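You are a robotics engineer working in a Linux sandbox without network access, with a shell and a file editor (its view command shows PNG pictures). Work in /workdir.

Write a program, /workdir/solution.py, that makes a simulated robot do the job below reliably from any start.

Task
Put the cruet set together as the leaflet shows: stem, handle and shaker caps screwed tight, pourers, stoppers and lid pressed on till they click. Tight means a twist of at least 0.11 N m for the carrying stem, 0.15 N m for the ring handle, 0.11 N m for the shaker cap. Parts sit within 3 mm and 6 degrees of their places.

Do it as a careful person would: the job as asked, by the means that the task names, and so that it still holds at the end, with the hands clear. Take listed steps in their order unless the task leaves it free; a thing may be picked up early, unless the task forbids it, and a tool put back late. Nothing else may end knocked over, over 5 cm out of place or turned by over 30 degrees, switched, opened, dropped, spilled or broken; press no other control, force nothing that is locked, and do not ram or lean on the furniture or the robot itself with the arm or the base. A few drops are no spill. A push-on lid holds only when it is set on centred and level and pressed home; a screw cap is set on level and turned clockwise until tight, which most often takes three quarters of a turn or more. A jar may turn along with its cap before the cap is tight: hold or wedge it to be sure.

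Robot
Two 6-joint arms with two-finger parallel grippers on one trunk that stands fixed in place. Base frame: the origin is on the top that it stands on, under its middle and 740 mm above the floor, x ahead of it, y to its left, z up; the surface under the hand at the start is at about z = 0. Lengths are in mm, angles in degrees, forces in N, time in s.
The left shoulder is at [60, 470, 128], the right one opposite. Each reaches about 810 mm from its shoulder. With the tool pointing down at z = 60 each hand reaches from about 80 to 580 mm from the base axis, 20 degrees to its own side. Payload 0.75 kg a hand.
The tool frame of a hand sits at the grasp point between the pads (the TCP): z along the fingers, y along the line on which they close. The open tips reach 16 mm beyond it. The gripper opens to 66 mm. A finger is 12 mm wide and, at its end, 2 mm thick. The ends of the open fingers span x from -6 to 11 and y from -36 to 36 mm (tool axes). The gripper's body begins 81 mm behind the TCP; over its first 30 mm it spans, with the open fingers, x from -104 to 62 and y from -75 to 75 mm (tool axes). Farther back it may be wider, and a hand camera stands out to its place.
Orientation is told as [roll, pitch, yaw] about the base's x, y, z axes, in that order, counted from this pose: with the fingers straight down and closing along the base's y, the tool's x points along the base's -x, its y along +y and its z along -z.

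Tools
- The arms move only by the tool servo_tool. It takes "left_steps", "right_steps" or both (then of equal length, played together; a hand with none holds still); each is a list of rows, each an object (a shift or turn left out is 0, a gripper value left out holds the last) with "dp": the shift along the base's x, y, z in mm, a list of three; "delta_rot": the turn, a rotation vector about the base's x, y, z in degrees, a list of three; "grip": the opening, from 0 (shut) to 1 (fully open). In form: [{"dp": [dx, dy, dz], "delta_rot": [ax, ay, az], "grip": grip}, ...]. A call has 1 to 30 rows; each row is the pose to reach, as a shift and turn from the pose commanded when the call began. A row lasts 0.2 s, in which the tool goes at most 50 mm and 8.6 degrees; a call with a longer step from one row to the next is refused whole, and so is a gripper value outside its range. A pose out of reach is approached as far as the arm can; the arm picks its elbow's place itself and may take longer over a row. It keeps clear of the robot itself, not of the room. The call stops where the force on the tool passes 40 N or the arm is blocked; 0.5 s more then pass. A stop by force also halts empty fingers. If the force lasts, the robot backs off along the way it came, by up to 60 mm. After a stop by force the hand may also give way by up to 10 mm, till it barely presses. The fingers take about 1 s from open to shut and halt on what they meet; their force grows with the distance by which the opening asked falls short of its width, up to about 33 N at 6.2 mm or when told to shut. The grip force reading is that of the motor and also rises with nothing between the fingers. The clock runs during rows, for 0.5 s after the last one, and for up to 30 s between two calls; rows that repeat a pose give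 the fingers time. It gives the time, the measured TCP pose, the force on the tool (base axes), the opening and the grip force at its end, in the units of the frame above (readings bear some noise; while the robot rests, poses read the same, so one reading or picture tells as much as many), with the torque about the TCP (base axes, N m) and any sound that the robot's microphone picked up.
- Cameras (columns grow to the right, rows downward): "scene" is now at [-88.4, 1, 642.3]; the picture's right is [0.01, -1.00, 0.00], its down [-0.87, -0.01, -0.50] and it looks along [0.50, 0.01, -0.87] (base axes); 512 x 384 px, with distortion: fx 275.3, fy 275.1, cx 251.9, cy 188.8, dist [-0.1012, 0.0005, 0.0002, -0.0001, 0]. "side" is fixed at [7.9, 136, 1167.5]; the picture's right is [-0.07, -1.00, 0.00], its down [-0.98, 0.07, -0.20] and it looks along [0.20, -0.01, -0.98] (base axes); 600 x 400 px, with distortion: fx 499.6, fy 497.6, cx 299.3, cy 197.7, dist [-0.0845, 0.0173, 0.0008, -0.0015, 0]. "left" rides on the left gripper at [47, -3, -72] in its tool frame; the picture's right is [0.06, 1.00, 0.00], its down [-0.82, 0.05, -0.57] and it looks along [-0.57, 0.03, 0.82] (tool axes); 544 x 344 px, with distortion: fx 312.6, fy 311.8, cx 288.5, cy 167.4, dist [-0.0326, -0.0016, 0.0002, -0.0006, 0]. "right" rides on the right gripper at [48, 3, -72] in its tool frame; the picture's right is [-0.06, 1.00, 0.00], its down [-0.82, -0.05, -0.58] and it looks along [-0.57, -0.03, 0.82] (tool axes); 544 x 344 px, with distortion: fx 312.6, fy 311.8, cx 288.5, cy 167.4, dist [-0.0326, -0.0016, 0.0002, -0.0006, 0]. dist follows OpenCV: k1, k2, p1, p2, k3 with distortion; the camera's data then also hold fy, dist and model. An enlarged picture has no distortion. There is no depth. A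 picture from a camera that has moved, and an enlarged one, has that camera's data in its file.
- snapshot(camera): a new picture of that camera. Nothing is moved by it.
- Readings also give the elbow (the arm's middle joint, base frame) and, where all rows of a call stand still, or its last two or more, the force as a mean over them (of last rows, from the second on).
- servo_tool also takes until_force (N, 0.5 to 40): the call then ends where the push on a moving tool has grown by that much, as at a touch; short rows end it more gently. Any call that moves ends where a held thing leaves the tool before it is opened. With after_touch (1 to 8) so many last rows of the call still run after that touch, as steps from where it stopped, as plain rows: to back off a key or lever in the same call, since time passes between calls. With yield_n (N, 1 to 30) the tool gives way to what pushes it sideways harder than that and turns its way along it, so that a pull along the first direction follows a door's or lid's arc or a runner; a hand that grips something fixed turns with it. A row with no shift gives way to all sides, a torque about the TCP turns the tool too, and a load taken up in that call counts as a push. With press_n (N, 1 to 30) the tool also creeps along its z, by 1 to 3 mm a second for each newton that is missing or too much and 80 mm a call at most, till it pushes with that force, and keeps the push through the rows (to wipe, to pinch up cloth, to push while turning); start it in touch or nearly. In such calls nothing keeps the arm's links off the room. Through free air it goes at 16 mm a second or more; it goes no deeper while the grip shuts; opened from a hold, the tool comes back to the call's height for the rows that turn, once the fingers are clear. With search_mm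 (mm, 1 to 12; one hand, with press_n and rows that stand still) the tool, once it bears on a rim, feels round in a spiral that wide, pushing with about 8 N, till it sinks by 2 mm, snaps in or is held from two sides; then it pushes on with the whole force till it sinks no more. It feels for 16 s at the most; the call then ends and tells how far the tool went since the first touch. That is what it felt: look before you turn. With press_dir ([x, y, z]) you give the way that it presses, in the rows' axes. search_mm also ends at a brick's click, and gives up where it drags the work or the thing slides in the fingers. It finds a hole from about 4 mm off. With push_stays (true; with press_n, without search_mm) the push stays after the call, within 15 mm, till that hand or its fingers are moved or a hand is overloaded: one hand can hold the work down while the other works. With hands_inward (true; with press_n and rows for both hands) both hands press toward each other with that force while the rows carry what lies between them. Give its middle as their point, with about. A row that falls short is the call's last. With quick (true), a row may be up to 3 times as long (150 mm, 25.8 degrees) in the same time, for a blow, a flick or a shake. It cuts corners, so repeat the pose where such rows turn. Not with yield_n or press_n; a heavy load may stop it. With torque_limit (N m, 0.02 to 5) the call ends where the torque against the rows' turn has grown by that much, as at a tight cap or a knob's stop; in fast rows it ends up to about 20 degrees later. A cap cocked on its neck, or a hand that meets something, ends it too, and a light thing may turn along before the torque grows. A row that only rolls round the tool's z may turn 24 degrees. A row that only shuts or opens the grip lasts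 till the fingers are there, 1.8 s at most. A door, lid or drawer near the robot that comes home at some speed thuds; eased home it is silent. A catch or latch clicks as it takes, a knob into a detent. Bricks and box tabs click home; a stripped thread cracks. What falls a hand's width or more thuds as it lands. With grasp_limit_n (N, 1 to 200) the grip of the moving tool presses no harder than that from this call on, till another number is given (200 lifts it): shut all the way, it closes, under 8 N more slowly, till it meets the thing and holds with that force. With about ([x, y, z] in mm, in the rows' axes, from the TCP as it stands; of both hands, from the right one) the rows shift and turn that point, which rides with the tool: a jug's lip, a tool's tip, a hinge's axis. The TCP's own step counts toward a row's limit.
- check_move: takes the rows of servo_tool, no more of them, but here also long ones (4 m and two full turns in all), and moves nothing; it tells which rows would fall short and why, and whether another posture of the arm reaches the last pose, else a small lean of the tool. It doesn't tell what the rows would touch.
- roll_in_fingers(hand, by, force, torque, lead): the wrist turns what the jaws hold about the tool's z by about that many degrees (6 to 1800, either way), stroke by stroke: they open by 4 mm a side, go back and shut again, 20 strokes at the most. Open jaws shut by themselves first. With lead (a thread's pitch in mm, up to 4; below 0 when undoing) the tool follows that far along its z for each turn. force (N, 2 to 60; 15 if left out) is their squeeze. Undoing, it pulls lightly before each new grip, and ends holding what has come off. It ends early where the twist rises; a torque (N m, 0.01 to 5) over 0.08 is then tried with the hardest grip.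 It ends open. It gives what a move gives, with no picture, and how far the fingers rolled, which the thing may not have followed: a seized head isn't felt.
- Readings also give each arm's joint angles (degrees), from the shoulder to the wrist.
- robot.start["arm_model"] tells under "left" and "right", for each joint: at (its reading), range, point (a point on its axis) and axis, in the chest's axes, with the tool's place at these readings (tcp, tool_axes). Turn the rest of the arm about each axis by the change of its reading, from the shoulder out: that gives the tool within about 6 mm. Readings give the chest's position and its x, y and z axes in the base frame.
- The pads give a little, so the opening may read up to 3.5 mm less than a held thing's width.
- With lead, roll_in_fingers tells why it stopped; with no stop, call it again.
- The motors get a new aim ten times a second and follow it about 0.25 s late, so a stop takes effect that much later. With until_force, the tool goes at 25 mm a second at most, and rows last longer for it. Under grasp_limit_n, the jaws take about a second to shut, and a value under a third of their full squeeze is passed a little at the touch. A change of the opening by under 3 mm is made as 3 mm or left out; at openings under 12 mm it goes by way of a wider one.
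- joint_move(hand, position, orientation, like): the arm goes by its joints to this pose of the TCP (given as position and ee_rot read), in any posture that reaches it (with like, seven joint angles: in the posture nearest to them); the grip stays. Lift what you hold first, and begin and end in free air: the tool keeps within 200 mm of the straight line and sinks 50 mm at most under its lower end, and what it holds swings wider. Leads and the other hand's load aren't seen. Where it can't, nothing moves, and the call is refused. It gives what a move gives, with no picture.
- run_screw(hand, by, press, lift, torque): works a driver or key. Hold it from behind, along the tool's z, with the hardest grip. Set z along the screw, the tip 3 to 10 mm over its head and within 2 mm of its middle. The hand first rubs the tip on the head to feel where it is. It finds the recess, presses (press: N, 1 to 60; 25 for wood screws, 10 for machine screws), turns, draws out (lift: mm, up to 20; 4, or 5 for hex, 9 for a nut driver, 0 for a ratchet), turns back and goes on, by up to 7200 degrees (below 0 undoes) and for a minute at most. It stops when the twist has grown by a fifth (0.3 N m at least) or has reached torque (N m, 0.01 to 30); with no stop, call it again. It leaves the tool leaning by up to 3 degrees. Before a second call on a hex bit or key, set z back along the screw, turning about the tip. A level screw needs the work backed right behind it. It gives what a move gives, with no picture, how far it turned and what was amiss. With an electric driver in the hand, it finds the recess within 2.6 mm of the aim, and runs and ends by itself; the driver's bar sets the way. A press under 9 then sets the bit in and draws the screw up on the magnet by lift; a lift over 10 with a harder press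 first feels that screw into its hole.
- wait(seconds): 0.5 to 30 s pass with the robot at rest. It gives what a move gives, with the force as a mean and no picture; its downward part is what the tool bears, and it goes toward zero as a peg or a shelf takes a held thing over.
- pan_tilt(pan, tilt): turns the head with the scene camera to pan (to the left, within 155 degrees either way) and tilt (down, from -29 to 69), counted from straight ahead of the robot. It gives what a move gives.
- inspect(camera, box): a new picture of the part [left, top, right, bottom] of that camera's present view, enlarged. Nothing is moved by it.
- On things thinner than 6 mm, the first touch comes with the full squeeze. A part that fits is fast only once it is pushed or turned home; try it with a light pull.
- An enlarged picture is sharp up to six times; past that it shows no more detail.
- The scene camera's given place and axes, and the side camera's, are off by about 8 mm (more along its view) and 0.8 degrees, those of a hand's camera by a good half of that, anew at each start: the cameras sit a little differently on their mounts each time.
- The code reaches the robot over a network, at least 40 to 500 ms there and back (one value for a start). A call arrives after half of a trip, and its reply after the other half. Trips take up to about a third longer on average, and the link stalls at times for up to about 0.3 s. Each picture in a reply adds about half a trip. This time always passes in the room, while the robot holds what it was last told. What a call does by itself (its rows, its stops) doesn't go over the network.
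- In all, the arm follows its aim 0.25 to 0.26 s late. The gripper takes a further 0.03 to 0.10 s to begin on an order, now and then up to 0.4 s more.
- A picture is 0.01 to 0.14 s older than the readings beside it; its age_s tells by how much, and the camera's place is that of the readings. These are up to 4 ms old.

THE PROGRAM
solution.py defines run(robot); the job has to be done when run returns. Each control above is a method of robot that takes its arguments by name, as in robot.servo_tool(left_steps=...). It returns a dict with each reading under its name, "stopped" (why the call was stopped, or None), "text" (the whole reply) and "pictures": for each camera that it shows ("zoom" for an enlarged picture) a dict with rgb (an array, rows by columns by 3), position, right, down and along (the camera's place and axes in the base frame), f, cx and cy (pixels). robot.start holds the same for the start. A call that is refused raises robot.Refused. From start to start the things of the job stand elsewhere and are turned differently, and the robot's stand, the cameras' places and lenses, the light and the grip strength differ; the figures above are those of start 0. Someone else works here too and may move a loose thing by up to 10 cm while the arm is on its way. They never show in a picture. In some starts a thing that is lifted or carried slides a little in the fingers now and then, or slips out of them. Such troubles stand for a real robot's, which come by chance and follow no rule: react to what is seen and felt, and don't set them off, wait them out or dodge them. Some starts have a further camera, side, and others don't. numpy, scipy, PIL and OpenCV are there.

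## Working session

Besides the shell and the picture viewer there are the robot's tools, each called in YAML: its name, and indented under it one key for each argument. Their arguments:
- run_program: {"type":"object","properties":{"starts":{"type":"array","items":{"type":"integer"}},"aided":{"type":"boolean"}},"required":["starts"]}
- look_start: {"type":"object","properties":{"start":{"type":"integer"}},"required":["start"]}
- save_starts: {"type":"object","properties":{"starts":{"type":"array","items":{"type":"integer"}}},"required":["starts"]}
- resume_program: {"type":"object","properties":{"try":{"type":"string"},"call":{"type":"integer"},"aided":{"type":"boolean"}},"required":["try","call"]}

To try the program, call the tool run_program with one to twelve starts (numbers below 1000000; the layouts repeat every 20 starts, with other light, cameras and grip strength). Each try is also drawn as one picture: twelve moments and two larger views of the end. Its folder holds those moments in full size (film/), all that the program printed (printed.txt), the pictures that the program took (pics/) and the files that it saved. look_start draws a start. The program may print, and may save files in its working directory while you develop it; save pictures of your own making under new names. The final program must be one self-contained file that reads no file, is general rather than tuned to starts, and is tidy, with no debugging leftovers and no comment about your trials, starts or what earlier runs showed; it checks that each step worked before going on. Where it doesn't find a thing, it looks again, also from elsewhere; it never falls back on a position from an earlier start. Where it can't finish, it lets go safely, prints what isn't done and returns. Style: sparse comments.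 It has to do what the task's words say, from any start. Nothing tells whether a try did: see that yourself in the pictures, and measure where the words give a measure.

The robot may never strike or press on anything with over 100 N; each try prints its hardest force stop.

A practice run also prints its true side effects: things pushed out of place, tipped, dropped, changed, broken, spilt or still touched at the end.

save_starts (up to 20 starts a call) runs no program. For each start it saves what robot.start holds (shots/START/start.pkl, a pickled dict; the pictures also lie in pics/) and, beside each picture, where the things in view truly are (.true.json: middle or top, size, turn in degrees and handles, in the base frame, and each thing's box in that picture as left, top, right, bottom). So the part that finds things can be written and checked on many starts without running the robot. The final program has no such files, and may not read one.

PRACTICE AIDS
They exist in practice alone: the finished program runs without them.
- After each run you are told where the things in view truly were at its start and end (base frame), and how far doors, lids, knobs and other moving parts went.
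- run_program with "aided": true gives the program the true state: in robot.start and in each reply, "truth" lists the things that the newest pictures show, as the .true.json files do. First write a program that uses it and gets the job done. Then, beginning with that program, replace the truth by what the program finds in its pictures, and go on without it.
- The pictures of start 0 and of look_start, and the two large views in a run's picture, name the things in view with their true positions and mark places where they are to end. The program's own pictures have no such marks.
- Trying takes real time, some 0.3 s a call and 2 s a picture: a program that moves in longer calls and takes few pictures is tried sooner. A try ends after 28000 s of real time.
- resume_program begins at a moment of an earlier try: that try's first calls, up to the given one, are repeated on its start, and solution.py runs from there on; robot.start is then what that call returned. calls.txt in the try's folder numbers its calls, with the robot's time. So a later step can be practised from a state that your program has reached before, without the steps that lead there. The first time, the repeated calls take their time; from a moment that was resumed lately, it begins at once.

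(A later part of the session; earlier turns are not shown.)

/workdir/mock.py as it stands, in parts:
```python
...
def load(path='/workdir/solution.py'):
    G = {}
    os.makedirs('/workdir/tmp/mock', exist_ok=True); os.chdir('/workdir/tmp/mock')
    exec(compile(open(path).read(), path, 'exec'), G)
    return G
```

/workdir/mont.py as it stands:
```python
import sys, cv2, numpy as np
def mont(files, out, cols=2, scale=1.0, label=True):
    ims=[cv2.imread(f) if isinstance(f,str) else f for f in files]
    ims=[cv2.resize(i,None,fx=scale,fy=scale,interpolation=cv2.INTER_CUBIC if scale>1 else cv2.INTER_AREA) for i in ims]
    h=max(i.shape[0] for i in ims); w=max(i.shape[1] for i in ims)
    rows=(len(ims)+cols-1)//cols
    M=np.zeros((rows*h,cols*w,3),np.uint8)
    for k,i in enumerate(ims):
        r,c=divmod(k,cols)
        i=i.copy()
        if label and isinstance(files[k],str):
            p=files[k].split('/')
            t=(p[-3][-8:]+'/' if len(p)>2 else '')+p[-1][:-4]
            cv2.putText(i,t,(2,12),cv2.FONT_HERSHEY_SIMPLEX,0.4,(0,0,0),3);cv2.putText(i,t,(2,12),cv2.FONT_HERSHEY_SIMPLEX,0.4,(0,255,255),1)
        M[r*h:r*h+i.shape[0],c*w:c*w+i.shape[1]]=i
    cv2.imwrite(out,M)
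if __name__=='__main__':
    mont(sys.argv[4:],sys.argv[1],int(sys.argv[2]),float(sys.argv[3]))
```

```bash
cd /workdir && cat src/fit.py; cat build.py mock.py dev.py; cat exp/e11.py; ls exp runs
```

```text
# ---------------------------------------------------------------- shapes

class Lathe:
    """Solid of revolution; the outline runs from the bottom up as (radius, height, crisp edge)."""

    def __init__(self, outline, rings=(), at=(0.0, 0.0)):
        self.r, self.z, self.crisp = np.array(outline, float).T
        self.rings, self.at = rings, np.array([*at, 0.0])
        self.rising = self.z + 1e-6 * np.arange(len(self.z))

    def inside(self, p, margin):
        p = p - self.at
        z = p[..., 2]
        return ((z > self.z[0] - margin) & (z < self.z[-1] + margin)
                & (np.hypot(p[..., 0], p[..., 1]) < np.interp(z, self.rising, self.r) + margin))

    def contour(self, eye, step):
        eye = eye - self.at
        r, z = np.r_[0, self.r, 0], np.r_[self.z[0], self.z, self.z[-1]]
        dr, dz = np.diff(r), np.diff(z)
        rho, facing = max(np.hypot(eye[0], eye[1]), 1e-6), np.arctan2(eye[1], eye[0])
        out = [circle(rr, zz, step) for rr, zz in self.rings]
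        for i in range(1, len(r) - 1):
            P, D = circle(r[i], z[i], step)
            toward = (P[:, :2] @ eye[:2]) / r[i] - r[i]
            below, above = (dz[k] * toward - dr[k] * (eye[2] - z[i]) > 0 for k in (i - 1, i))
            keep = (below | above) if self.crisp[i - 1] else (below ^ above)
            out.append((P[keep], D[keep]))
            c = (r[i] - dr[i] / dz[i] * (z[i] - eye[2])) / rho if dz[i] > 1e-6 else 2
            if abs(c) < 1:
                for a in facing + np.array([-1, 1]) * np.arccos(c):
                    u = np.array([np.cos(a), np.sin(a), 0])
                    out.append(line(u * r[i] + Z * z[i], u * r[i + 1] + Z * z[i + 1], step))
        P, D = join(out)
        return P + self.at, D


class Slab:
    """Upright box with rounded corners."""

    def __init__(self, half_x, half_y, corner, low, high, lines=()):
        self.half, self.corner, self.low, self.high = np.array([half_x, half_y]), corner, low, high
        self.lines = lines

    def inside(self, p, margin):
        over = np.maximum(np.abs(p[..., :2]) - (self.half - self.corner), 0)
        return ((p[..., 2] > self.low - margin) & (p[..., 2] < self.high + margin)
                & (np.hypot(over[..., 0], over[..., 1]) < self.corner + margin))

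    def contour(self, eye, step):
        out = [make(step) for make in self.lines]
        for z in (self.low, self.high):
            P, D = rectangle(*self.half, z, step, trim=self.corner)
            seen = (np.cross(D, Z) * (eye - P)).sum(1) > 0
            keep = seen | ((eye[2] > z) == (z == self.high))
            out.append((P[keep], D[keep]))
        posts = np.array([[1, 1], [-1, 1], [-1, -1], [1, -1]]) * (self.half - self.corner)
        ahead = unit(-eye[:2])
        across = np.array([-ahead[1], ahead[0]])
        if np.any(np.abs(eye[:2]) > self.half):
            for s in (-1, 1):
                rel = posts - eye[:2]
                k = np.argmax(np.arctan2(s * rel @ across, rel @ ahead))
                c = posts[k] + s * self.corner * unit([-rel[k, 1], rel[k, 0]])
                out.append(line(np.r_[c, self.low + 1], np.r_[c, self.high - 1], step))
        return join(out)


class Hoop:
    """Torus that stands in the x-z plane."""

    def __init__(self, radius, tube, height):
        self.radius, self.tube, self.height = radius, tube, height

    def inside(self, p, margin):
        return np.hypot(np.hypot(p[..., 0], p[..., 2] - self.height) - self.radius, p[..., 1]) < self.tube + margin

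    def contour(self, eye, step):
        C, D = (v[:, [0, 2, 1]] for v in circle(self.radius, 0, step))
        C = C + Z * self.height
        n = np.cross(D, C - eye)
        size = np.linalg.norm(n, axis=1)
        keep = size > 0.35 * np.linalg.norm(C - eye, axis=1)
        n = (self.tube * n / size[:, None])[keep]
        return np.r_[C[keep] + n, C[keep] - n], np.r_[D[keep], D[keep]]


def circle(r, z, step, at=(0.0, 0.0)):
    a = np.linspace(0, 2 * np.pi, max(8, int(2 * np.pi * r / step)), endpoint=False)
    c, s = np.cos(a), np.sin(a)
    return np.column_stack([at[0] + r * c, at[1] + r * s, z + 0 * a]), np.column_stack([-s, c, 0 * a])


def line(a, b, step):
    n = max(1, int(round(np.linalg.norm(b - a) / step)))
    return a + np.outer((np.arange(n) + 0.5) / n, b - a), np.tile(unit(b - a), (n, 1))


def rectangle(hx, hy, z, step, at=(0.0, 0.0), trim=1.5):
    c = np.array([[hx, hy, z], [-hx, hy, z], [-hx, -hy, z], [hx, -hy, z]]) + [*at, 0]
    return join([line(a + trim * unit(b - a), b - trim * unit(b - a), step) for a, b in zip(c, np.roll(c, -1, 0))])


def join(pieces):
    return np.concatenate([p for p, _ in pieces]), np.concatenate([d for _, d in pieces])


MARCH = np.array([1, 2, 3.5, 5, 7, 10, 13, 17, 21, 26, 32, 39, 47, 56, 66, 78, 92, 108, 126])


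def hidden(shapes, P, eye, margin):
    rays = eye - P
    rays /= np.linalg.norm(rays, axis=1)[:, None]
    pts = P[:, None] + MARCH[None, :, None] * rays[:, None]
    return np.any([s.inside(pts, margin).any(1) for s in shapes], axis=0)


def outline(shapes, eye, step):
    """Edge points and their directions, as seen from an eye in the thing's own frame."""
    P, D = join([s.contour(eye, step) for s in shapes])
    keep = ~hidden(shapes, P, eye, -0.25)
    return P[keep], D[keep]


# ---------------------------------------------------------------- pictures and edge fitting

class View:
    """An undistorted picture with its camera frame and a mask of what the fingers cover."""

    def __init__(self, picture, camera):
        self.rgb = picture['rgb']
        self.f, self.centre = picture['f'], np.array([picture['cx'], picture['cy']]) - 0.5
        self.size = np.array(self.rgb.shape[1::-1])
        self.camera = camera
        self.smooth = cv2.GaussianBlur(self.rgb.astype(np.float32), (0, 0), 0.8)
        self.covered = np.zeros(self.rgb.shape[:2], np.uint8)

    def pixel(self, pts):
        """Pixels of points given in the camera's frame."""
        return self.f * pts[..., :2] / np.maximum(pts[..., 2:], 1.0) + self.centre

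    def project(self, pts):
        return self.pixel(apply(inv(self.camera), pts))

    def ray(self, uv):
        return self.camera[:3, :3] @ np.r_[(np.asarray(uv) - self.centre) / self.f, 1]

    def on_level(self, uv, z):
        d = self.ray(uv)
        return self.camera[:3, 3] + d * (z - self.camera[2, 3]) / d[2]

    def clear(self, uv, border=3):
        ok = np.all((uv > border) & (uv < self.size - 1 - border), axis=-1)
        i = np.clip(uv, 0, self.size - 1).astype(int)
        return ok & (self.covered[i[..., 1], i[..., 0]] == 0)

    def sample(self, uv, image=None):
        image = self.smooth if image is None else image
        flat = uv.reshape(-1, uv.shape[-2], 2).astype(np.float32)
        out = cv2.remap(image, flat, None, cv2.INTER_LINEAR, borderMode=cv2.BORDER_REPLICATE)
        return out.reshape(uv.shape[:-1] + image.shape[2:])

    def edges(self, shapes, T, others=(), spacing=5.0):
        """Visible edge points of a thing at pose T: own coordinates, pixels and picture normals."""
        M = inv(self.camera) @ T
        P, D = outline(shapes, inv(M)[:3, 3], max(0.5, spacing * max(M[2, 3], 60) / self.f))
        uv = self.pixel(apply(M, P))
        along = self.pixel(apply(M, P + 0.2 * D)) - uv
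        size = np.linalg.norm(along, axis=1)
        keep = self.clear(uv) & (size > 0.03 * self.f / max(M[2, 3], 60)) & (apply(M, P)[:, 2] > 20)
        for other, U in others:
            if keep.any():
                back = inv(U)
                keep[keep] = ~hidden(other, apply(back @ T, P[keep]), apply(back, self.camera[:3, 3]), 1.2)
        along = along[keep] / size[keep, None]
        return P[keep], uv[keep], np.column_stack([-along[:, 1], along[:, 0]])

    def profiles(self, uv, normal, reach):
        """Edge strength along each normal, from -reach to reach pixels."""
        steps = np.arange(-reach - 1, reach + 2.0)
        along = np.column_stack([normal[:, 1], -normal[:, 0]])
        line_pts = uv[:, None] + steps[None, :, None] * normal[:, None]
        colour = sum(self.sample(line_pts + k * along[:, None]) for k in (-1.5, 0, 1.5)) / 3
        strength = np.linalg.norm(colour[:, 2:] - colour[:, :-2], axis=2) / 2
        return strength * self.clear(line_pts[:, 1:-1], 1)

    def match(self, uv, normal, reach):
        """Offset of the likeliest edge along each normal, and how far it can be trusted."""
        g = self.profiles(uv, normal, reach + 1)
        mid = g[:, 1:-1]
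        offsets = np.arange(-reach, reach + 1.0)
        peak = (mid >= g[:, :-2]) & (mid > g[:, 2:])
        merit = peak * mid / (mid + 10) * np.exp(-0.5 * (offsets / (0.6 * reach)) ** 2)
        k, rows = merit.argmax(1), np.arange(len(g))
        a, b, c = g[rows, k], g[rows, k + 1], g[rows, k + 2]
        fine = 0.5 * (a - c) / np.minimum(a - 2 * b + c, -1e-6)
        return offsets[k] + np.clip(fine, -0.5, 0.5), (merit[rows, k] > 0) * b * b / (b * b + 25)

    def best_shift(self, uv, normal, reach):
        """The shift in the picture that puts the most edge under the given edge points."""
        stride = max(1.0, reach / 22)
        blur = cv2.GaussianBlur(self.smooth, (0, 0), 0.6 * stride)
        gx, gy = (cv2.Sobel(blur, cv2.CV_32F, *d) / 8 * stride ** 0.5 for d in ((1, 0), (0, 1)))
        free = (self.covered == 0).astype(np.float32)
        tensor = np.dstack([(gx * gx).sum(2), 2 * (gx * gy).sum(2), (gy * gy).sum(2)]) * free[..., None]
        every = max(1, len(uv) // 160)
        uv, normal = uv[::every], normal[::every]
        grid = np.arange(-reach, reach + 0.1, stride)
        shifts = np.stack(np.meshgrid(grid, grid), -1).reshape(-1, 2)
        t = self.sample(uv[None] + shifts[:, None], tensor)
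        across = (t * np.column_stack([normal[:, 0] ** 2, normal[:, 0] * normal[:, 1], normal[:, 1] ** 2])).sum(2)
        total = t[..., 0] + t[..., 2]
        score = (np.maximum(across, 0) ** 2 / (total + 1e-3) / (total + 16)).mean(1)
        return shifts[np.argmax(score - 0.04 * (shifts ** 2).sum(1) / reach ** 2)]


class Fit:
    """A fitted pose, with the share of edge points that were found and their number."""

    def __init__(self, pose, share, count, information=None):
        self.pose, self.share, self.count, self.information = pose, share, count, information


def belief(shift, rotation, axes=np.eye(3), pivot=np.zeros(3)):
    """Information matrix of a pose known to so many mm and degrees along given axes, about a pivot."""
    sigma = np.r_[np.broadcast_to(shift, 3), np.broadcast_to(rotation, 3)]
    lever = np.eye(6)
    lever[:3, 3:] = np.radians(np.cross(np.eye(3), pivot)).T
    A = np.kron(np.eye(2), axes.T) @ lever
    return A.T @ np.diag(1.0 / sigma ** 2) @ A


def pixel_rates(view, T, P):
    """Pixels per mm of shift and per degree of turn of a thing, for each of its points."""
    arm = P @ T[:3, :3].T
    c = apply(inv(view.camera), arm + T[:3, 3])
    d = np.zeros((len(P), 2, 3))
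    d[:, 0, 0] = d[:, 1, 1] = view.f / c[:, 2]
    d[:, :, 2] = -view.f * c[:, :2] / c[:, 2:] ** 2
    d = d @ view.camera[:3, :3].T
    return np.concatenate([d, np.radians(np.cross(arm[:, None], d))], axis=2)


def refine(views, shapes, guess, prior, others=(), search=0.0, start=None):
    """Fits a thing's pose to the edges in the views; search is how many mm the guess may be off."""
    T = guess if start is None else start
    main = views[0]
    if search:
        P, uv, normal = main.edges(shapes, T, others)
        if len(P) < 12:
            return Fit(T, 0.0, 0)
        depth = apply(inv(main.camera) @ T, P)[:, 2].mean()
        shift = main.best_shift(uv, normal, max(4.0, search * main.f / depth))
        J = pixel_rates(main, T, P).mean(0)
        T = step_pose(T, np.linalg.solve(4 * J.T @ J + prior, 4 * J.T @ shift))
    share = count = 0
    H = np.zeros((6, 6))
    for reach in (12, 8, 5, 3, 3):
        found = []
        for view in views:
            P, uv, normal = view.edges(shapes, T, others)
            if len(P):
                offset, trust = view.match(uv, normal, reach)
                found.append((view, P, uv + offset[:, None] * normal, normal, trust))
        count = sum(len(f[1]) for f in found)
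        if count < 12:
            return Fit(T, 0.0, count)
        trust = np.concatenate([f[4] for f in found])
        for width in (0.6 * reach, 0.35 * reach, 0.25 * reach):
            J = np.concatenate([(pixel_rates(v, T, P) * n[..., None]).sum(1) for v, P, _, n, _ in found])
            miss = np.concatenate([((aim - v.project(apply(T, P))) * n).sum(1) for v, P, aim, n, _ in found])
            w = trust / (1 + (miss / width) ** 2) ** 2 * min(0.5, 60.0 / count)
            H = J.T @ (J * w[:, None])
            T = step_pose(T, np.linalg.solve(H + prior, J.T @ (w * miss) - prior @ pose_gap(T, guess)))
        share = float(np.mean(trust * np.exp(-0.5 * (miss / 1.2) ** 2)))
    return Fit(T, share, count, H)
import sys
mods=['kin','fit','model','arm','plan','see','job']
import os
code=''.join(open(f'/workdir/src/{m}.py').read() for m in mods if os.path.exists(f'/workdir/src/{m}.py'))
for extra in sys.argv[1:]: code+=open(extra).read()
compile(code,'solution.py','exec')
open('/workdir/solution.py','w').write(code)
print(len(code.split('\n')),'lines')
"""Kinematic stand-in for the robot: tests planning and flow without pictures."""
import pickle, json, numpy as np, os
from dev import truth
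def make(G, s):
    globals().update({k: G[k] for k in 'frame turn DOWN Rotation read_pose camera_frame inv SIDE step_pose turn_of ik'.split()})
    class R:
        class Refused(Exception): pass
        def __init__(r):
            r.start = pickle.load(open(f'/workdir/shots/{s}/start.pkl', 'rb')); r.start['truth'] = truth(s)
            r.T = {h: read_pose(r.start, h) for h in SIDE}; r.w = {h: 66. for h in SIDE}; r.t = 0; r.calls = 0; r.pics = 0
            r.C = {h: inv(r.T[h]) @ camera_frame(r.start['pictures'][h]) for h in SIDE}; r.want = 20; r.job = None
        def reply(r):
            d = {'stopped': None, 'text': '', 't': round(r.t, 1)}
            for h in SIDE:
                d.update({h + '_position': r.T[h][:3, 3].round(2).tolist(), h + '_ee_rot': Rotation.from_matrix(r.T[h][:3, :3] @ DOWN).as_euler('xyz', degrees=True).round(2).tolist(),
                          h + '_width': r.w[h], h + '_contact_force': [0, 0, 0], h + '_torque': [0, 0, 0], h + '_grip_force': 0})
            return d
        def servo_tool(r, **kw):
            r.calls += 1
            for h in SIDE:
                rows = kw.get(h + '_steps')
                if not rows: continue
                assert len(rows) <= 30
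                T0 = prev = r.T[h]; w0 = r.w[h]
                for row in rows:
                    T = step_pose(T0, np.r_[row.get('dp', [0, 0, 0]), row.get('delta_rot', [0, 0, 0])])
                    assert np.linalg.norm(T[:3, 3] - prev[:3, 3]) < 50 and np.linalg.norm(turn_of(T @ inv(prev))) < 8.6, 'row too long'
                    prev = T; r.t += .2
                    if 'grip' in row: r.w[h] = row['grip'] * 66 if row['grip'] else w0 - 12
                r.T[h] = prev; r.t += .5
            return r.reply()
        def inspect(r, camera, box):
            r.pics += 1
            p = dict(r.start['pictures'][camera])
            if camera in SIDE:
                C = r.T[camera] @ r.C[camera]; p.update(position=C[:3, 3], right=C[:3, 0], down=C[:3, 1], along=C[:3, 2])
            return {'pictures': {'zoom': p}, 'stopped': None, 'text': ''}
    G['refine'] = lambda views, shapes, guess, prior, others=(), search=0., start=None: G['Fit'](guess, 1., 200, np.eye(6) * 10)
    return R()
def load(path='/workdir/solution.py'):
    G = {}
    os.makedirs('/workdir/tmp/mock', exist_ok=True); os.chdir('/workdir/tmp/mock')
    exec(compile(open(path).read(), path, 'exec'), G)
    return G
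import pickle, json, os, sys
from mont import mont
def load_src(*names):
    code=''.join(open(f'/workdir/src/{n}.py').read() for n in names)
    g={}
    exec(compile(code,'src','exec'),g)
    return g
import cv2, numpy as np
np.set_printoptions(precision=2,suppress=True,linewidth=200)
def ld(path):
    L=pickle.load(open(path,'rb'))
    for p in L:
        if 'rgb' in p: p['rgb']=cv2.imdecode(p['rgb'],1)
    return L
def camframe(p):
    T=np.eye(4); R=np.column_stack([p['right'],p['down'],p['along']]); u,_,vt=np.linalg.svd(R); T[:3,:3]=u@vt; T[:3,3]=p['position']; return T
def draw(view,items,scale=1,others=(),img=None):
    im=cv2.resize(view.rgb[...,::-1],None,fx=scale,fy=scale,interpolation=cv2.INTER_CUBIC).copy() if img is None else img
    for shapes,T,col in items:
        P,uv,n=view.edges(shapes,T,others)
        for u in uv:
            cv2.circle(im,tuple(np.round(((u+0.5)*scale-0.5)*16).astype(int)),14,col,-1,cv2.LINE_AA,4)
    return im
def truth(s):
    T={}
    for cam in ('scene','side','left','right'):
        f=f'/workdir/shots/{s}/pics/000_{cam}.true.json'
        if os.path.exists(f):
            for t in json.load(open(f))['things']:
                if 'size' in t: T[(t['name'],str(t['centre']))]=t
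    return list(T.values())
def run(robot):
    robot = SPY[0] = Spy(robot)
    job,more=restore(robot,'013_start0/cp_in',71); arm=job.arms[0]; part=arm.load; arm.note(robot.start)
    arm.lower(4); true_state(robot,'stem','block')
    for stroke in range(4):
        c=apply(part.pose,part.kind.grip_height*Z); z=apply(arm.pose,PAD)[2]
        arm.load=None; arm.open_to(26)
        ahead=bearing(c-shoulder('left'))
        T=standing([*c[:2],z-part.kind.grip_height])@grasp(part.kind,ahead+130,0)
        job.room(); a=state_of(arm.pose); b=state_of(T); b[3]=a[3]+(b[3]-a[3])%360
        arm.follow([a,b]); arm.settle(T,PAD,1.0); arm.shut(200); arm.load=part; true_state(robot,'stem','block')
        for k in range(4):
            stop=arm.play([shifted(spun(T,-65*k-5*i,c),-min(2,k+i/6)*Z) for i in range(1,14)],torque_limit=0.2); true_state(robot,'stem','block')
            if stop: break
        if stop: break
    T=arm.pose
    for k in range(6):
        arm.play([spun(arm.pose,-1,c)]*3); true_state(robot,'stem','block')
exp:
base0.py
e1.py
e10.py
e11.py
e2.py
e3.py
e4.py
e5.py
e6.py
e7.py
e8.py
e9.py

runs:
002_start0
003_start0
004_start0
004_start1
005_start0
005_start1
005_start2
006_start0
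007_start0
008_start0
009_start0
010_start0
011_start0
012_start0
013_start0
014_start0
```

View /workdir/start0/pics/000_scene.png

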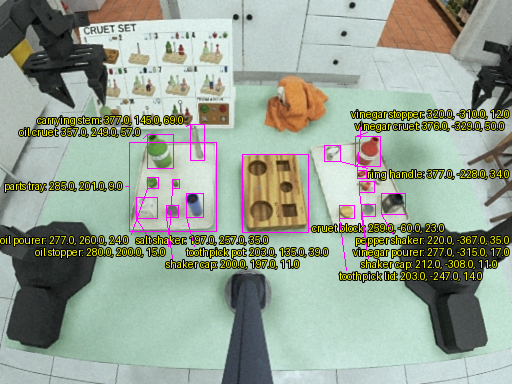

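```bash
cd /workdir && python3 -c "
import json
d=json.load(open('shots/0/pics/000_scene.true.json'))
print(d.keys())
for t in d['things']: print(t)
"; ls runs/00[2-5]*/ runs/002_start0/pics | head -80; ls pics tmp | head -80
```

```text
dict_keys(['time_s', 'things'])
{'name': 'cruet block', 'centre': [259.0, -60.0, 23.0], 'size': [210.0, 150.0, 46.0], 'yaw': 4.0, 'tilt': 0, 'foot_top_z': [0.0, 46.0], 'box': [242, 154, 308, 232]}
{'name': 'oil cruet', 'centre': [357.0, 249.0, 57.0], 'size': [55.0, 55.0, 105.0], 'yaw': -87.0, 'tilt': 0, 'foot_top_z': [4.0, 109.0], 'box': [147, 134, 173, 168]}
{'name': 'vinegar cruet', 'centre': [376.0, -329.0, 50.0], 'size': [49.0, 49.0, 92.0], 'yaw': -82.0, 'tilt': 0, 'foot_top_z': [4.0, 96.0], 'box': [355, 136, 380, 166]}
{'name': 'salt shaker', 'centre': [197.0, 257.0, 35.0], 'size': [34.0, 34.0, 62.0], 'yaw': -87.0, 'tilt': 0, 'foot_top_z': [4.0, 66.0], 'box': [136, 197, 157, 218]}
{'name': 'pepper shaker', 'centre': [220.0, -367.0, 35.0], 'size': [34.0, 34.0, 62.0], 'yaw': -82.0, 'tilt': 0, 'foot_top_z': [4.0, 66.0], 'box': [381, 193, 405, 214]}
{'name': 'toothpick pot', 'centre': [203.0, 135.0, 39.0], 'size': [33.0, 33.0, 70.0], 'yaw': -87.0, 'tilt': 0, 'foot_top_z': [4.0, 74.0], 'box': [186, 193, 203, 217]}
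{'name': 'carrying stem', 'centre': [377.0, 145.0, 69.0], 'size': [22.0, 22.0, 130.0], 'yaw': -87.0, 'tilt': 0, 'foot_top_z': [4.0, 134.0], 'box': [190, 124, 204, 160]}
{'name': 'ring handle', 'centre': [377.0, -228.0, 34.0], 'size': [46.0, 18.0, 60.0], 'yaw': -82.0, 'tilt': 0, 'foot_top_z': [4.0, 64.0], 'box': [324, 145, 340, 161]}
{'name': 'oil pourer', 'centre': [277.0, 260.0, 24.0], 'size': [27.0, 27.0, 37.0], 'yaw': -87.0, 'tilt': 0, 'foot_top_z': [5.0, 42.0], 'box': [147, 177, 158, 188]}
{'name': 'oil stopper', 'centre': [280.0, 200.0, 15.0], 'size': [16.0, 16.0, 22.0], 'yaw': -87.0, 'tilt': 0, 'foot_top_z': [4.0, 26.0], 'box': [172, 179, 179, 188]}
{'name': 'vinegar pourer', 'centre': [277.0, -315.0, 17.0], 'size': [27.0, 27.0, 37.0], 'yaw': -122.0, 'tilt': 92, 'foot_top_z': [3.0, 31.0], 'box': [359, 181, 374, 192]}
{'name': 'vinegar stopper', 'centre': [320.0, -310.0, 12.0], 'size': [16.0, 16.0, 22.0], 'yaw': 105.0, 'tilt': 90, 'foot_top_z': [4.0, 20.0], 'box': [357, 170, 366, 178]}
{'name': 'shaker cap', 'centre': [200.0, 197.0, 11.0], 'size': [31.0, 31.0, 14.0], 'yaw': -87.0, 'tilt': 0, 'foot_top_z': [4.0, 19.0], 'box': [166, 205, 178, 217]}
{'name': 'shaker cap', 'centre': [212.0, -308.0, 11.0], 'size': [31.0, 31.0, 14.0], 'yaw': -82.0, 'tilt': 0, 'foot_top_z': [4.0, 19.0], 'box': [361, 204, 375, 216]}
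{'name': 'toothpick lid', 'centre': [203.0, -247.0, 14.0], 'size': [34.0, 34.0, 19.0], 'yaw': -82.0, 'tilt': 0, 'foot_top_z': [4.0, 23.0], 'box': [339, 205, 354, 218]}
{'name': 'parts tray', 'centre': [285.0, 201.0, 9.0], 'size': [210.0, 270.0, 17.0], 'yaw': -87.0, 'tilt': 0, 'foot_top_z': [0.0, 17.0], 'box': [129, 142, 216, 231]}
runs/002_start0/:
calls.txt
film
film.png
pics
printed.txt
solution.py

runs/002_start0/pics:
000_left.json
000_left.png
000_right.json
000_right.png
000_scene.json
000_scene.png
000_side.json
000_side.png
001_zoom.json
001_zoom.png
002_zoom.json
002_zoom.png
003_zoom.json
003_zoom.png
004_zoom.json
004_zoom.png
005_zoom.json
005_zoom.png
006_zoom.json
006_zoom.png
007_zoom.json
007_zoom.png
008_zoom.json
008_zoom.png
009_zoom.json
009_zoom.png
010_zoom.json
010_zoom.png

runs/003_start0/:
calls.txt
film
film.png
pics
printed.txt
solution.py

runs/004_start0/:
calls.txt
film
film.png
log.pkl
pics
printed.txt
solution.py

runs/004_start1/:
calls.txt
film
film.png
log.pkl
pics
printed.txt
solution.py

runs/005_start0/:
calls.txt
film
film.png
log.pkl
pics
printed.txt
solution.py

runs/005_start1/:
calls.txt
film
film.png
log.pkl
pics
printed.txt
pics:

tmp:
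a.png
b.png
c.png
f1.py
f2.py
f3.py
f4.py
f5.py
f6.py
f7.py
g1.py
g2.py
he.pkl
kin_old.py
mock
off0.txt
parts.pkl
```

```bash
cd /workdir && cut -c1-260 runs/014_start0/trace.txt | head -120
```

```text
#72 t=133.8 servo_tool left n=3 [[-0.4, 0.9, -7.3], [0.3, 0.1, -0.1]]  -> p=[254.6, -23.1, 102.6] r=[-0.7, 0.8, -177.5] F=[6.3, -12.0, 7.4] M=[0.22, 0.16, 0.06] w=14.8 g=33.2 
     TRUE ('cruet block', [258.0, -59.0, 23.0], 5.0, 0, [0.0, 46.0]) ('carrying stem', [255.0, -23.0, 104.0], -113.0, 0, [39.0, 169.0])
#74 t=134.9 servo_tool left n=1 [0.4] {'grasp_limit_n': 200} -> p=[253.1, -22.8, 101.7] r=[-1.0, 0.8, -177.6] F=[2.6, -4.5, 1.1] M=[0.04, 0.05, -0.02] w=25.8 g=0.0 
#75 t=139.9 servo_tool left n=22 [[1.2, -2.0, 5.7], [-4.0, -2.6, 124.7]]  -> p=[254.3, -22.6, 109.2] r=[4.1, 0.5, -53.3] F=[-4.1, 10.8, -1.6] M=[0.09, 0.0, -0.12] w=25.8 g=0.0 
#76 t=144.7 servo_tool left n=21 [[5.8, 1.9, -4.1], [-3.9, -1.0, 113.4]]  -> p=[255.0, -25.3, 104.8] r=[1.3, -2.4, 59.7] F=[1.7, -5.9, 2.0] M=[0.09, 0.0, -0.08] w=25.8 g=0.0 
#77 t=146.7 servo_tool left n=7 [[-1.6, 3.2, 0.8], [-1.6, -2.1, -0.1]]  -> p=[258.5, -19.3, 101.8] r=[-0.9, -2.4, 60.7] F=[4.7, -10.9, 2.0] M=[0.1, 0.0, -0.01] w=25.8 g=0.1 
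#78 t=148.7 servo_tool left n=7 [[-1.6, -2.8, -4.4], [0.1, 0.5, -0.9]]  -> p=[257.6, -22.5, 104.2] r=[-1.0, -1.5, 59.8] F=[1.5, -2.2, 3.1] M=[0.08, -0.05, 0.07] w=25.8 g=0.2 
#79 t=150.7 servo_tool left n=7 [[0.6, 0.6, -2.3], [0.5, -0.3, 0.7]]  -> p=[259.3, -20.9, 102.8] r=[-1.1, -2.3, 60.4] F=[-1.4, 3.8, 1.1] M=[-0.09, -0.06, 0.01] w=25.8 g=0.0 
#80 t=152.7 servo_tool left n=7 [[-1.7, -1.0, -0.1], [-0.2, 0.3, -0.2]]  -> p=[255.3, -22.5, 100.6] r=[-0.8, -2.0, 60.2] F=[1.9, -2.3, 1.6] M=[-0.06, -0.07, 0.04] w=25.8 g=0.2 
#81 t=154.7 servo_tool left n=7 [[2.0, 0.4, 1.8], [-0.0, -0.3, -0.3]]  -> p=[258.0, -22.0, 101.4] r=[-1.1, -2.1, 60.0] F=[2.6, -4.6, 2.7] M=[0.06, 0.09, 0.04] w=25.8 g=0.1 
#82 t=156.3 servo_tool left n=3 [0.0] {'grasp_limit_n': 200} -> p=[258.4, -21.7, 101.1] r=[-1.1, -2.2, 60.0] F=[-0.6, 2.2, 0.7] M=[-0.08, 0.08, 0.01] w=14.6 g=32.8 
     TRUE ('cruet block', [258.0, -59.0, 23.0], 5.0, 0, [0.0, 46.0]) ('carrying stem', [255.0, -23.0, 104.0], -113.0, 0, [39.0, 169.0])
#84 t=160.4 servo_tool left n=13 [[0.3, -3.5, 2.8], [1.8, 1.4, -64.7]] {'torque_limit': 0.2} -> p=[258.5, -22.2, 100.9] r=[2.2, -0.4, -4.5] F=[-2.3, 9.1, -2.4] M=[0.11, -0.1, 0.08] w=14.6 g=32.8 
     TRUE ('cruet block', [258.0, -58.0, 23.0], 5.0, 0, [0.0, 46.0]) ('carrying stem', [254.0, -22.0, 104.0], -175.0, 0, [39.0, 169.0])
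#86 t=163.8 servo_tool left n=13 [[-0.7, -2.4, 3.9], [0.5, 0.3, -65.4]] {'torque_limit': 0.2} -> p=[256.2, -24.4, 100.8] r=[0.7, 2.1, -70.1] F=[-4.1, 11.9, -6.8] M=[0.21, -0.23, 0.09] w=14.6 g=33.3 
     TRUE ('cruet block', [257.0, -59.0, 23.0], 6.0, 0, [0.0, 46.0]) ('carrying stem', [253.0, -23.0, 104.0], 123.0, 0, [39.0, 169.0])
#88 t=167.5 servo_tool left n=13 [[-0.7, 1.0, 1.6], [0.1, 0.2, -64.7]] {'torque_limit': 0.2} -> p=[253.8, -25.4, 102.1] r=[-1.5, 0.9, -134.7] F=[-6.1, 15.7, -7.4] M=[-0.16, -0.35, 0.11] w=14.6 g=33.0 
     TRUE ('cruet block', [256.0, -60.0, 24.0], 6.0, 1, [0.0, 48.0]) ('carrying stem', [252.0, -25.0, 105.0], 61.0, 1, [40.0, 170.0])
#90 t=171.2 servo_tool left n=13 [[2.3, 2.7, -1.4], [0.4, -0.4, -65.1]] {'torque_limit': 0.2} -> p=[253.6, -22.3, 100.8] r=[-2.0, -1.3, 159.9] F=[-6.9, 14.6, -8.8] M=[-0.08, -0.14, 0.09] w=14.6 g=33.1 
     TRUE ('cruet block', [256.0, -59.0, 23.0], 6.0, 0, [0.0, 46.0]) ('carrying stem', [252.0, -23.0, 104.0], -3.0, 0, [39.0, 169.0])
#92 t=172.4 servo_tool left n=1 [0.4] {'grasp_limit_n': 200} -> p=[253.4, -23.7, 101.6] r=[-1.8, -1.4, 159.7] F=[-3.0, 5.3, -2.7] M=[0.11, 0.01, 0.1] w=25.7 g=0.0 
#93 t=177.8 servo_tool left n=24 [[1.0, -0.1, -0.4], [-3.0, -4.3, 136.3]]  -> p=[258.9, -23.4, 107.1] r=[4.1, 2.0, -64.1] F=[-4.1, 12.5, -1.6] M=[-0.03, -0.07, -0.07] w=25.7 g=0.0 
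#94 t=183.0 servo_tool left n=23 [[5.0, 2.1, -6.1], [-3.5, -1.5, 124.8]]  -> p=[259.2, -24.4, 91.0] r=[2.9, -2.4, 59.7] F=[6.1, -16.9, 1.1] M=[0.11, -0.01, -0.07] w=25.7 g=0.2 
#95 t=185.0 servo_tool left n=7 [[-7.2, 2.2, 12.8], [-2.3, -3.4, -0.4]]  -> p=[258.2, -19.9, 110.4] r=[-1.7, -1.7, 60.7] F=[3.8, -10.1, 2.1] M=[0.06, 0.08, -0.02] w=25.7 g=0.1 
#96 t=187.0 servo_tool left n=7 [[-2.9, -1.9, -15.8], [1.2, 0.9, -1.0]]  -> p=[255.7, -21.9, 103.2] r=[-0.8, -1.7, 59.9] F=[0.0, 0.5, 2.3] M=[0.07, -0.02, 0.07] w=25.7 g=0.0 
#97 t=189.0 servo_tool left n=7 [[0.9, 0.2, -1.6], [0.2, -0.4, 0.4]]  -> p=[256.9, -22.2, 101.4] r=[-1.3, -1.8, 60.3] F=[1.3, -1.5, 3.7] M=[0.14, -0.02, 0.06] w=25.7 g=0.1 
#98 t=190.6 servo_tool left n=3 [0.0] {'grasp_limit_n': 200} -> p=[255.2, -21.8, 100.6] r=[-1.0, -2.2, 60.0] F=[-2.8, 7.6, 2.7] M=[-0.05, 0.15, -0.05] w=14.6 g=32.4 
     TRUE ('cruet block', [256.0, -59.0, 23.0], 6.0, 0, [0.0, 46.0]) ('carrying stem', [252.0, -23.0, 103.0], -4.0, 0, [38.0, 168.0])
#100 t=194.3 servo_tool left n=13 [[4.6, -3.1, 2.0], [1.5, 1.2, -65.0]] {'torque_limit': 0.2} -> p=[255.6, -22.6, 100.2] r=[1.5, -0.5, -4.6] F=[-7.0, 14.8, -0.5] M=[0.0, -0.04, 0.09] w=14.6 g=33.4 
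     TRUE ('cruet block', [256.0, -59.0, 23.0], 6.0, 0, [0.0, 46.0]) ('carrying stem', [252.0, -23.0, 103.0], -69.0, 0, [38.0, 168.0])
#102 t=197.6 servo_tool left n=13 [[-2.2, -1.8, -2.1], [1.6, 0.5, -65.7]] {'torque_limit': 0.2} -> p=[255.3, -23.5, 99.9] r=[1.2, 2.2, -70.6] F=[-6.3, 18.1, 0.3] M=[0.0, -0.29, 0.09] w=14.6 g=33.1 
     TRUE ('cruet block', [256.0, -59.0, 23.0], 6.0, 0, [0.0, 46.0]) ('carrying stem', [252.0, -23.0, 103.0], -136.0, 0, [38.0, 168.0])
#104 t=201.8 servo_tool left n=13 [[-1.3, 0.1, 5.5], [-0.2, 0.3, -64.4]] {'torque_limit': 0.2} -> p=[254.2, -23.9, 99.5] r=[-1.0, 1.0, -134.8] F=[-7.1, 15.8, -5.4] M=[-0.13, -0.19, 0.08] w=14.6 g=33.9 
     TRUE ('cruet block', [256.0, -59.0, 23.0], 6.0, 0, [0.0, 46.0]) ('carrying stem', [252.0, -23.0, 103.0], 155.0, 0, [38.0, 168.0])
#106 t=205.5 servo_tool left n=13 [[0.4, 1.4, -0.6], [0.9, -0.2, -65.1]] {'torque_limit': 0.2} -> p=[254.4, -23.2, 99.4] r=[-1.8, -0.7, 159.9] F=[-2.4, 7.6, 0.9] M=[0.05, -0.21, 0.1] w=14.6 g=33.1 
     TRUE ('cruet block', [257.0, -60.0, 23.0], 6.0, 0, [0.0, 46.0]) ('carrying stem', [253.0, -24.0, 103.0], 89.0, 0, [38.0, 168.0])
#108 t=206.6 servo_tool left n=1 [0.4] {'grasp_limit_n': 200} -> p=[254.5, -24.5, 99.4] r=[-1.5, -0.6, 159.6] F=[-4.3, 11.3, -2.2] M=[-0.12, -0.02, -0.03] w=25.7 g=0.1 
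#109 t=212.0 servo_tool left n=24 [[1.1, -0.7, 0.2], [-3.3, -3.7, 136.4]]  -> p=[257.2, -23.9, 101.3] r=[3.9, 2.0, -64.3] F=[-4.6, 14.8, -1.8] M=[-0.07, -0.08, -0.11] w=25.7 g=0.1 
#110 t=217.2 servo_tool left n=23 [[4.7, 2.6, -5.7], [-3.7, -1.8, 124.8]]  -> p=[257.2, -24.7, 85.9] r=[2.6, -2.8, 60.3] F=[3.5, -9.3, -0.6] M=[0.01, -0.04, -0.12] w=25.7 g=0.0 
#111 t=219.2 servo_tool left n=7 [[-4.3, 1.5, 16.3], [-2.5, -3.0, -0.9]]  -> p=[259.1, -20.7, 106.6] r=[-1.5, -1.7, 60.5] F=[1.7, -3.3, 0.0] M=[-0.09, -0.06, -0.04] w=25.7 g=0.0 
#112 t=221.2 servo_tool left n=7 [[-2.7, -2.0, -13.4], [1.1, 0.6, -0.7]]  -> p=[255.5, -24.4, 102.5] r=[-1.3, -1.9, 59.7] F=[0.9, -2.0, 2.9] M=[0.06, 0.11, 0.05] w=25.7 g=0.1 
#113 t=223.2 servo_tool left n=7 [[0.8, 1.0, -2.1], [0.2, 0.2, 0.5]]  -> p=[258.0, -23.4, 100.3] r=[-0.9, -1.6, 60.2] F=[2.3, -1.5, 3.4] M=[0.12, 0.0, -0.03] w=25.7 g=0.1 
#114 t=224.6 servo_tool left n=3 [0.0] {'grasp_limit_n': 200} -> p=[255.8, -23.4, 98.8] r=[-0.8, -1.8, 60.0] F=[1.7, -2.6, 4.9] M=[0.15, 0.19, -0.01] w=14.8 g=33.2 
     TRUE ('cruet block', [257.0, -60.0, 23.0], 6.0, 0, [0.0, 46.0]) ('carrying stem', [253.0, -24.0, 103.0], 89.0, 0, [38.0, 168.0])
#116 t=228.3 servo_tool left n=13 [[4.1, -2.3, 2.4], [1.9, 0.6, -65.1]] {'torque_limit': 0.2} -> p=[256.1, -23.9, 98.7] r=[1.9, -1.0, -4.9] F=[-6.6, 16.8, -3.6] M=[-0.21, -0.11, 0.09] w=14.8 g=32.7 
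     TRUE ('cruet block', [257.0, -60.0, 23.0], 6.0, 0, [0.0, 46.0]) ('carrying stem', [253.0, -24.0, 103.0], 24.0, 0, [37.0, 168.0])
#118 t=232.2 servo_tool left n=13 [[-0.3, -1.6, 1.1], [1.1, 0.9, -65.1]] {'torque_limit': 0.2} -> p=[256.4, -24.3, 98.5] r=[0.7, 1.9, -70.3] F=[-7.6, 17.6, -4.5] M=[-0.06, -0.36, 0.09] w=15.0 g=32.9 
     TRUE ('cruet block', [257.0, -60.0, 23.0], 6.0, 0, [0.0, 46.0]) ('carrying stem', [253.0, -24.0, 102.0], -41.0, 0, [37.0, 167.0])
#120 t=236.7 servo_tool left n=13 [[-1.6, 0.0, 2.4], [0.2, -0.0, -64.6]] {'torque_limit': 0.2} -> p=[255.6, -25.1, 98.9] r=[-1.4, 1.2, -134.6] F=[-7.0, 16.4, -5.3] M=[-0.15, -0.14, 0.12] w=14.8 g=33.0 
     TRUE ('cruet block', [257.0, -60.0, 23.0], 6.0, 0, [0.0, 47.0]) ('carrying stem', [253.0, -25.0, 103.0], -107.0, 0, [38.0, 168.0])
#122 t=240.4 servo_tool left n=13 [[-0.1, 1.6, -1.4], [0.5, -0.0, -65.3]] {'torque_limit': 0.2} -> p=[255.4, -23.8, 97.8] r=[-1.6, -0.8, 159.8] F=[-6.0, 14.6, -4.8] M=[-0.08, -0.27, 0.09] w=14.8 g=33.3 
     TRUE ('cruet block', [257.0, -60.0, 23.0], 6.0, 0, [0.0, 46.0]) ('carrying stem', [253.0, -24.0, 102.0], -173.0, 0, [37.0, 167.0])
#124 t=241.6 servo_tool left n=1 [0.4] {'grasp_limit_n': 200} -> p=[255.5, -24.4, 98.3] r=[-1.5, -0.8, 159.7] F=[-4.3, 9.2, -3.0] M=[0.08, -0.01, 0.04] w=25.8 g=0.2 
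#125 t=247.0 servo_tool left n=24 [[1.2, -1.3, -0.4], [-3.2, -3.8, 136.4]]  -> p=[259.2, -24.4, 101.0] r=[4.2, 2.0, -64.2] F=[-3.8, 11.4, -1.6] M=[0.03, -0.01, -0.1] w=25.8 g=0.0 
#126 t=252.2 servo_tool left n=23 [[4.7, 2.3, -5.8], [-3.7, -1.7, 124.8]]  -> p=[259.1, -25.3, 86.6] r=[2.7, -2.7, 60.3] F=[6.2, -16.2, 0.2] M=[0.05, 0.09, -0.08] w=25.8 g=0.1 
#127 t=254.2 servo_tool left n=7 [[-5.3, 1.6, 14.1], [-2.5, -3.1, -0.8]]  -> p=[260.3, -23.7, 105.3] r=[-1.5, -1.4, 60.4] F=[4.6, -8.5, 0.6] M=[0.09, 0.12, -0.12] w=25.8 g=0.0 
#128 t=256.2 servo_tool left n=7 [[-2.5, 0.5, -13.6], [1.4, 0.4, -0.2]]  -> p=[257.8, -22.9, 100.2] r=[-1.3, -2.1, 60.2] F=[0.8, -2.3, 2.8] M=[0.1, 0.09, -0.06] w=25.8 g=0.1 
#129 t=258.1 servo_tool left n=7 [[-0.6, -0.7, -1.6], [0.0, 0.4, -0.2]]  -> p=[256.5, -23.8, 97.2] r=[-0.9, -2.0, 60.0] F=[1.5, -2.8, 3.5] M=[0.1, 0.09, 0.03] w=25.8 g=0.1 
#130 t=260.1 servo_tool left n=7 [[1.2, 0.3, 0.5], [0.0, -0.1, 0.1]]  -> p=[257.3, -22.6, 96.2] r=[-0.8, -2.2, 60.0] F=[2.5, -5.7, 2.6] M=[0.09, 0.13, -0.04] w=25.8 g=0.1 
#131 t=262.1 servo_tool left n=7 [[0.3, -0.6, 1.0], [-0.2, -0.0, 0.2]]  -> p=[258.9, -24.2, 100.0] r=[-1.1, -1.9, 60.2] F=[1.3, -1.5, 3.3] M=[0.07, 0.08, -0.07] w=25.8 g=0.1 
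#132 t=264.1 servo_tool left n=7 [[-0.4, 0.4, -0.7], [0.1, -0.0, 0.0]]  -> p=[257.9, -22.5, 94.6] r=[-0.9, -2.2, 60.2] F=[4.4, -5.0, 1.8] M=[0.08, 0.09, -0.06] w=25.8 g=0.0 
#133 t=266.3 servo_tool left n=7 [[-0.3, -0.7, 1.8], [-0.1, 0.1, -0.1]]  -> p=[257.9, -24.6, 98.9] r=[-0.9, -1.8, 60.2] F=[-0.5, 3.6, 1.4] M=[-0.13, 0.01, 0.02] w=25.8 g=0.1 
#134 t=267.7 servo_tool left n=3 [0.0] {'grasp_limit_n': 200} -> p=[256.2, -23.6, 98.2] r=[-0.8, -2.2, 60.0] F=[1.9, -4.0, 4.7] M=[0.15, 0.19, -0.01] w=14.6 g=32.8 
     TRUE ('cruet block', [257.0, -60.0, 23.0], 6.0, 0, [0.0, 46.0]) ('carrying stem', [253.0, -24.0, 102.0], -172.0, 0, [37.0, 167.0])
#136 t=271.5 servo_tool left n=13 [[6.9, -2.3, 1.0], [1.5, 1.0, -64.7]] {'torque_limit': 0.2} -> p=[256.7, -24.2, 97.9] r=[1.8, -0.3, -4.6] F=[-8.3, 18.0, -1.3] M=[-0.14, -0.12, 0.14] w=14.6 g=32.8 
     TRUE ('cruet block', [257.0, -60.0, 23.0], 6.0, 0, [0.0, 46.0]) ('carrying stem', [253.0, -24.0, 102.0], 124.0, 0, [37.0, 167.0])
#138 t=275.6 servo_tool left n=13 [[-2.2, -2.4, 1.6], [0.9, 0.2, -65.7]] {'torque_limit': 0.2} -> p=[256.8, -25.4, 97.4] r=[0.8, 1.8, -70.3] F=[-8.6, 19.2, -1.2] M=[-0.04, -0.27, 0.08] w=14.6 g=33.2 
     TRUE ('cruet block', [257.0, -60.0, 23.0], 6.0, 0, [0.0, 46.0]) ('carrying stem', [253.0, -25.0, 102.0], 64.0, 0, [37.0, 167.0])
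#140 t=279.7 servo_tool left n=13 [[-1.0, 0.5, 0.7], [0.4, 0.2, -64.6]] {'torque_limit': 0.2} -> p=[255.9, -25.9, 97.3] r=[-1.4, 0.9, -135.1] F=[-6.3, 13.2, -1.9] M=[-0.11, -0.23, 0.11] w=14.6 g=32.7 
     TRUE ('cruet block', [257.0, -61.0, 23.0], 6.0, 0, [0.0, 46.0]) ('carrying stem', [254.0, -25.0, 101.0], 1.0, 0, [36.0, 167.0])
#142 t=283.5 servo_tool left n=13 [[0.5, 1.8, -1.4], [0.5, -0.3, -64.7]] {'torque_limit': 0.2} -> p=[256.0, -24.9, 97.2] r=[-1.6, -0.8, 160.5] F=[-7.0, 13.9, -2.9] M=[-0.06, -0.08, 0.12] w=14.6 g=32.8 
     TRUE ('cruet block', [258.0, -61.0, 23.0], 5.0, 0, [0.0, 46.0]) ('carrying stem', [254.0, -26.0, 101.0], -62.0, 0, [36.0, 166.0])
#144 t=284.8 servo_tool left n=3 [[-0.1, 0.0, 0.0], [0.1, 0.0, -1.0]]  -> p=[256.0, -24.9, 97.2] r=[-1.6, -0.9, 159.3] F=[-6.8, 13.8, -3.1] M=[-0.16, -0.11, 0.1] w=14.6 g=32.8 
     TRUE ('cruet block', [258.0, -61.0, 23.0], 5.0, 0, [0.0, 46.0]) ('carrying stem', [254.0, -26.0, 101.0], -64.0, 0, [36.0, 166.0])
#146 t=286.1 servo_tool left n=3 [[-0.1, 0.0, 0.0], [0.1, 0.0, -1.0]]  -> p=[256.1, -24.9, 97.1] r=[-1.7, -1.0, 158.4] F=[-5.8, 13.9, -3.9] M=[-0.13, -0.13, 0.1] w=14.6 g=32.6 
     TRUE ('cruet block', [258.0, -61.0, 23.0], 5.0, 0, [0.0, 46.0]) ('carrying stem', [254.0, -26.0, 101.0], -64.0, 0, [36.0, 166.0])
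#148 t=287.5 servo_tool left n=3 [[-0.2, -0.0, 0.0], [0.1, 0.0, -1.0]]  -> p=[256.1, -24.9, 97.1] r=[-1.7, -1.0, 157.7] F=[-3.8, 11.4, -2.4] M=[-0.1, -0.07, 0.05] w=14.6 g=33.4 
     TRUE ('cruet block', [258.0, -61.0, 23.0], 5.0, 0, [0.0, 46.0]) ('carrying stem', [254.0, -26.0, 101.0], -65.0, 0, [36.0, 166.0])
#150 t=288.8 servo_tool left n=3 [[-0.0, -0.3, -0.0], [-0.0, 0.0, -1.0]]  -> p=[256.1, -24.8, 97.1] r=[-1.7, -1.1, 156.3] F=[0.9, -3.5, 3.8] M=[0.37, -0.01, 0.09] w=14.6 g=33.6 
     TRUE ('cruet block', [258.0, -61.0, 23.0], 5.0, 0, [0.0, 46.0]) ('carrying stem', [254.0, -26.0, 101.0], -67.0, 0, [36.0, 166.0])
#152 t=290.1 servo_tool left n=3 [[0.0, -0.3, -0.0], [-0.0, 0.0, -1.0]]  -> p=[256.1, -24.8, 97.1] r=[-1.7, -1.1, 155.5] F=[0.6, -2.4, 4.2] M=[0.32, -0.01, 0.1] w=14.6 g=33.4 
     TRUE ('cruet block', [258.0, -61.0, 23.0], 5.0, 0, [0.0, 46.0]) ('carrying stem', [254.0, -26.0, 101.0], -67.0, 0, [36.0, 166.0])
#154 t=291.5 servo_tool left n=3 [[0.1, -0.3, -0.0], [-0.0, 0.0, -1.0]]  -> p=[256.1, -24.9, 97.1] r=[-1.8, -1.3, 154.4] F=[-2.4, 4.4, 2.3] M=[0.21, -0.07, 0.07] w=14.6 g=32.9 
     TRUE ('cruet block', [258.0, -61.0, 23.0], 5.0, 0, [0.0, 46.0]) ('carrying stem', [254.0, -26.0, 101.0], -68.0, 0, [36.0, 166.0])
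```

```bash
cd /workdir && python3 mont.py tmp/a.png 3 1 runs/002_start0/pics/00[1-9]_zoom.png && python3 -c "
from PIL import Image; print(Image.open('/workdir/tmp/a.png').size)"
```

```text
(1536, 1152)
```

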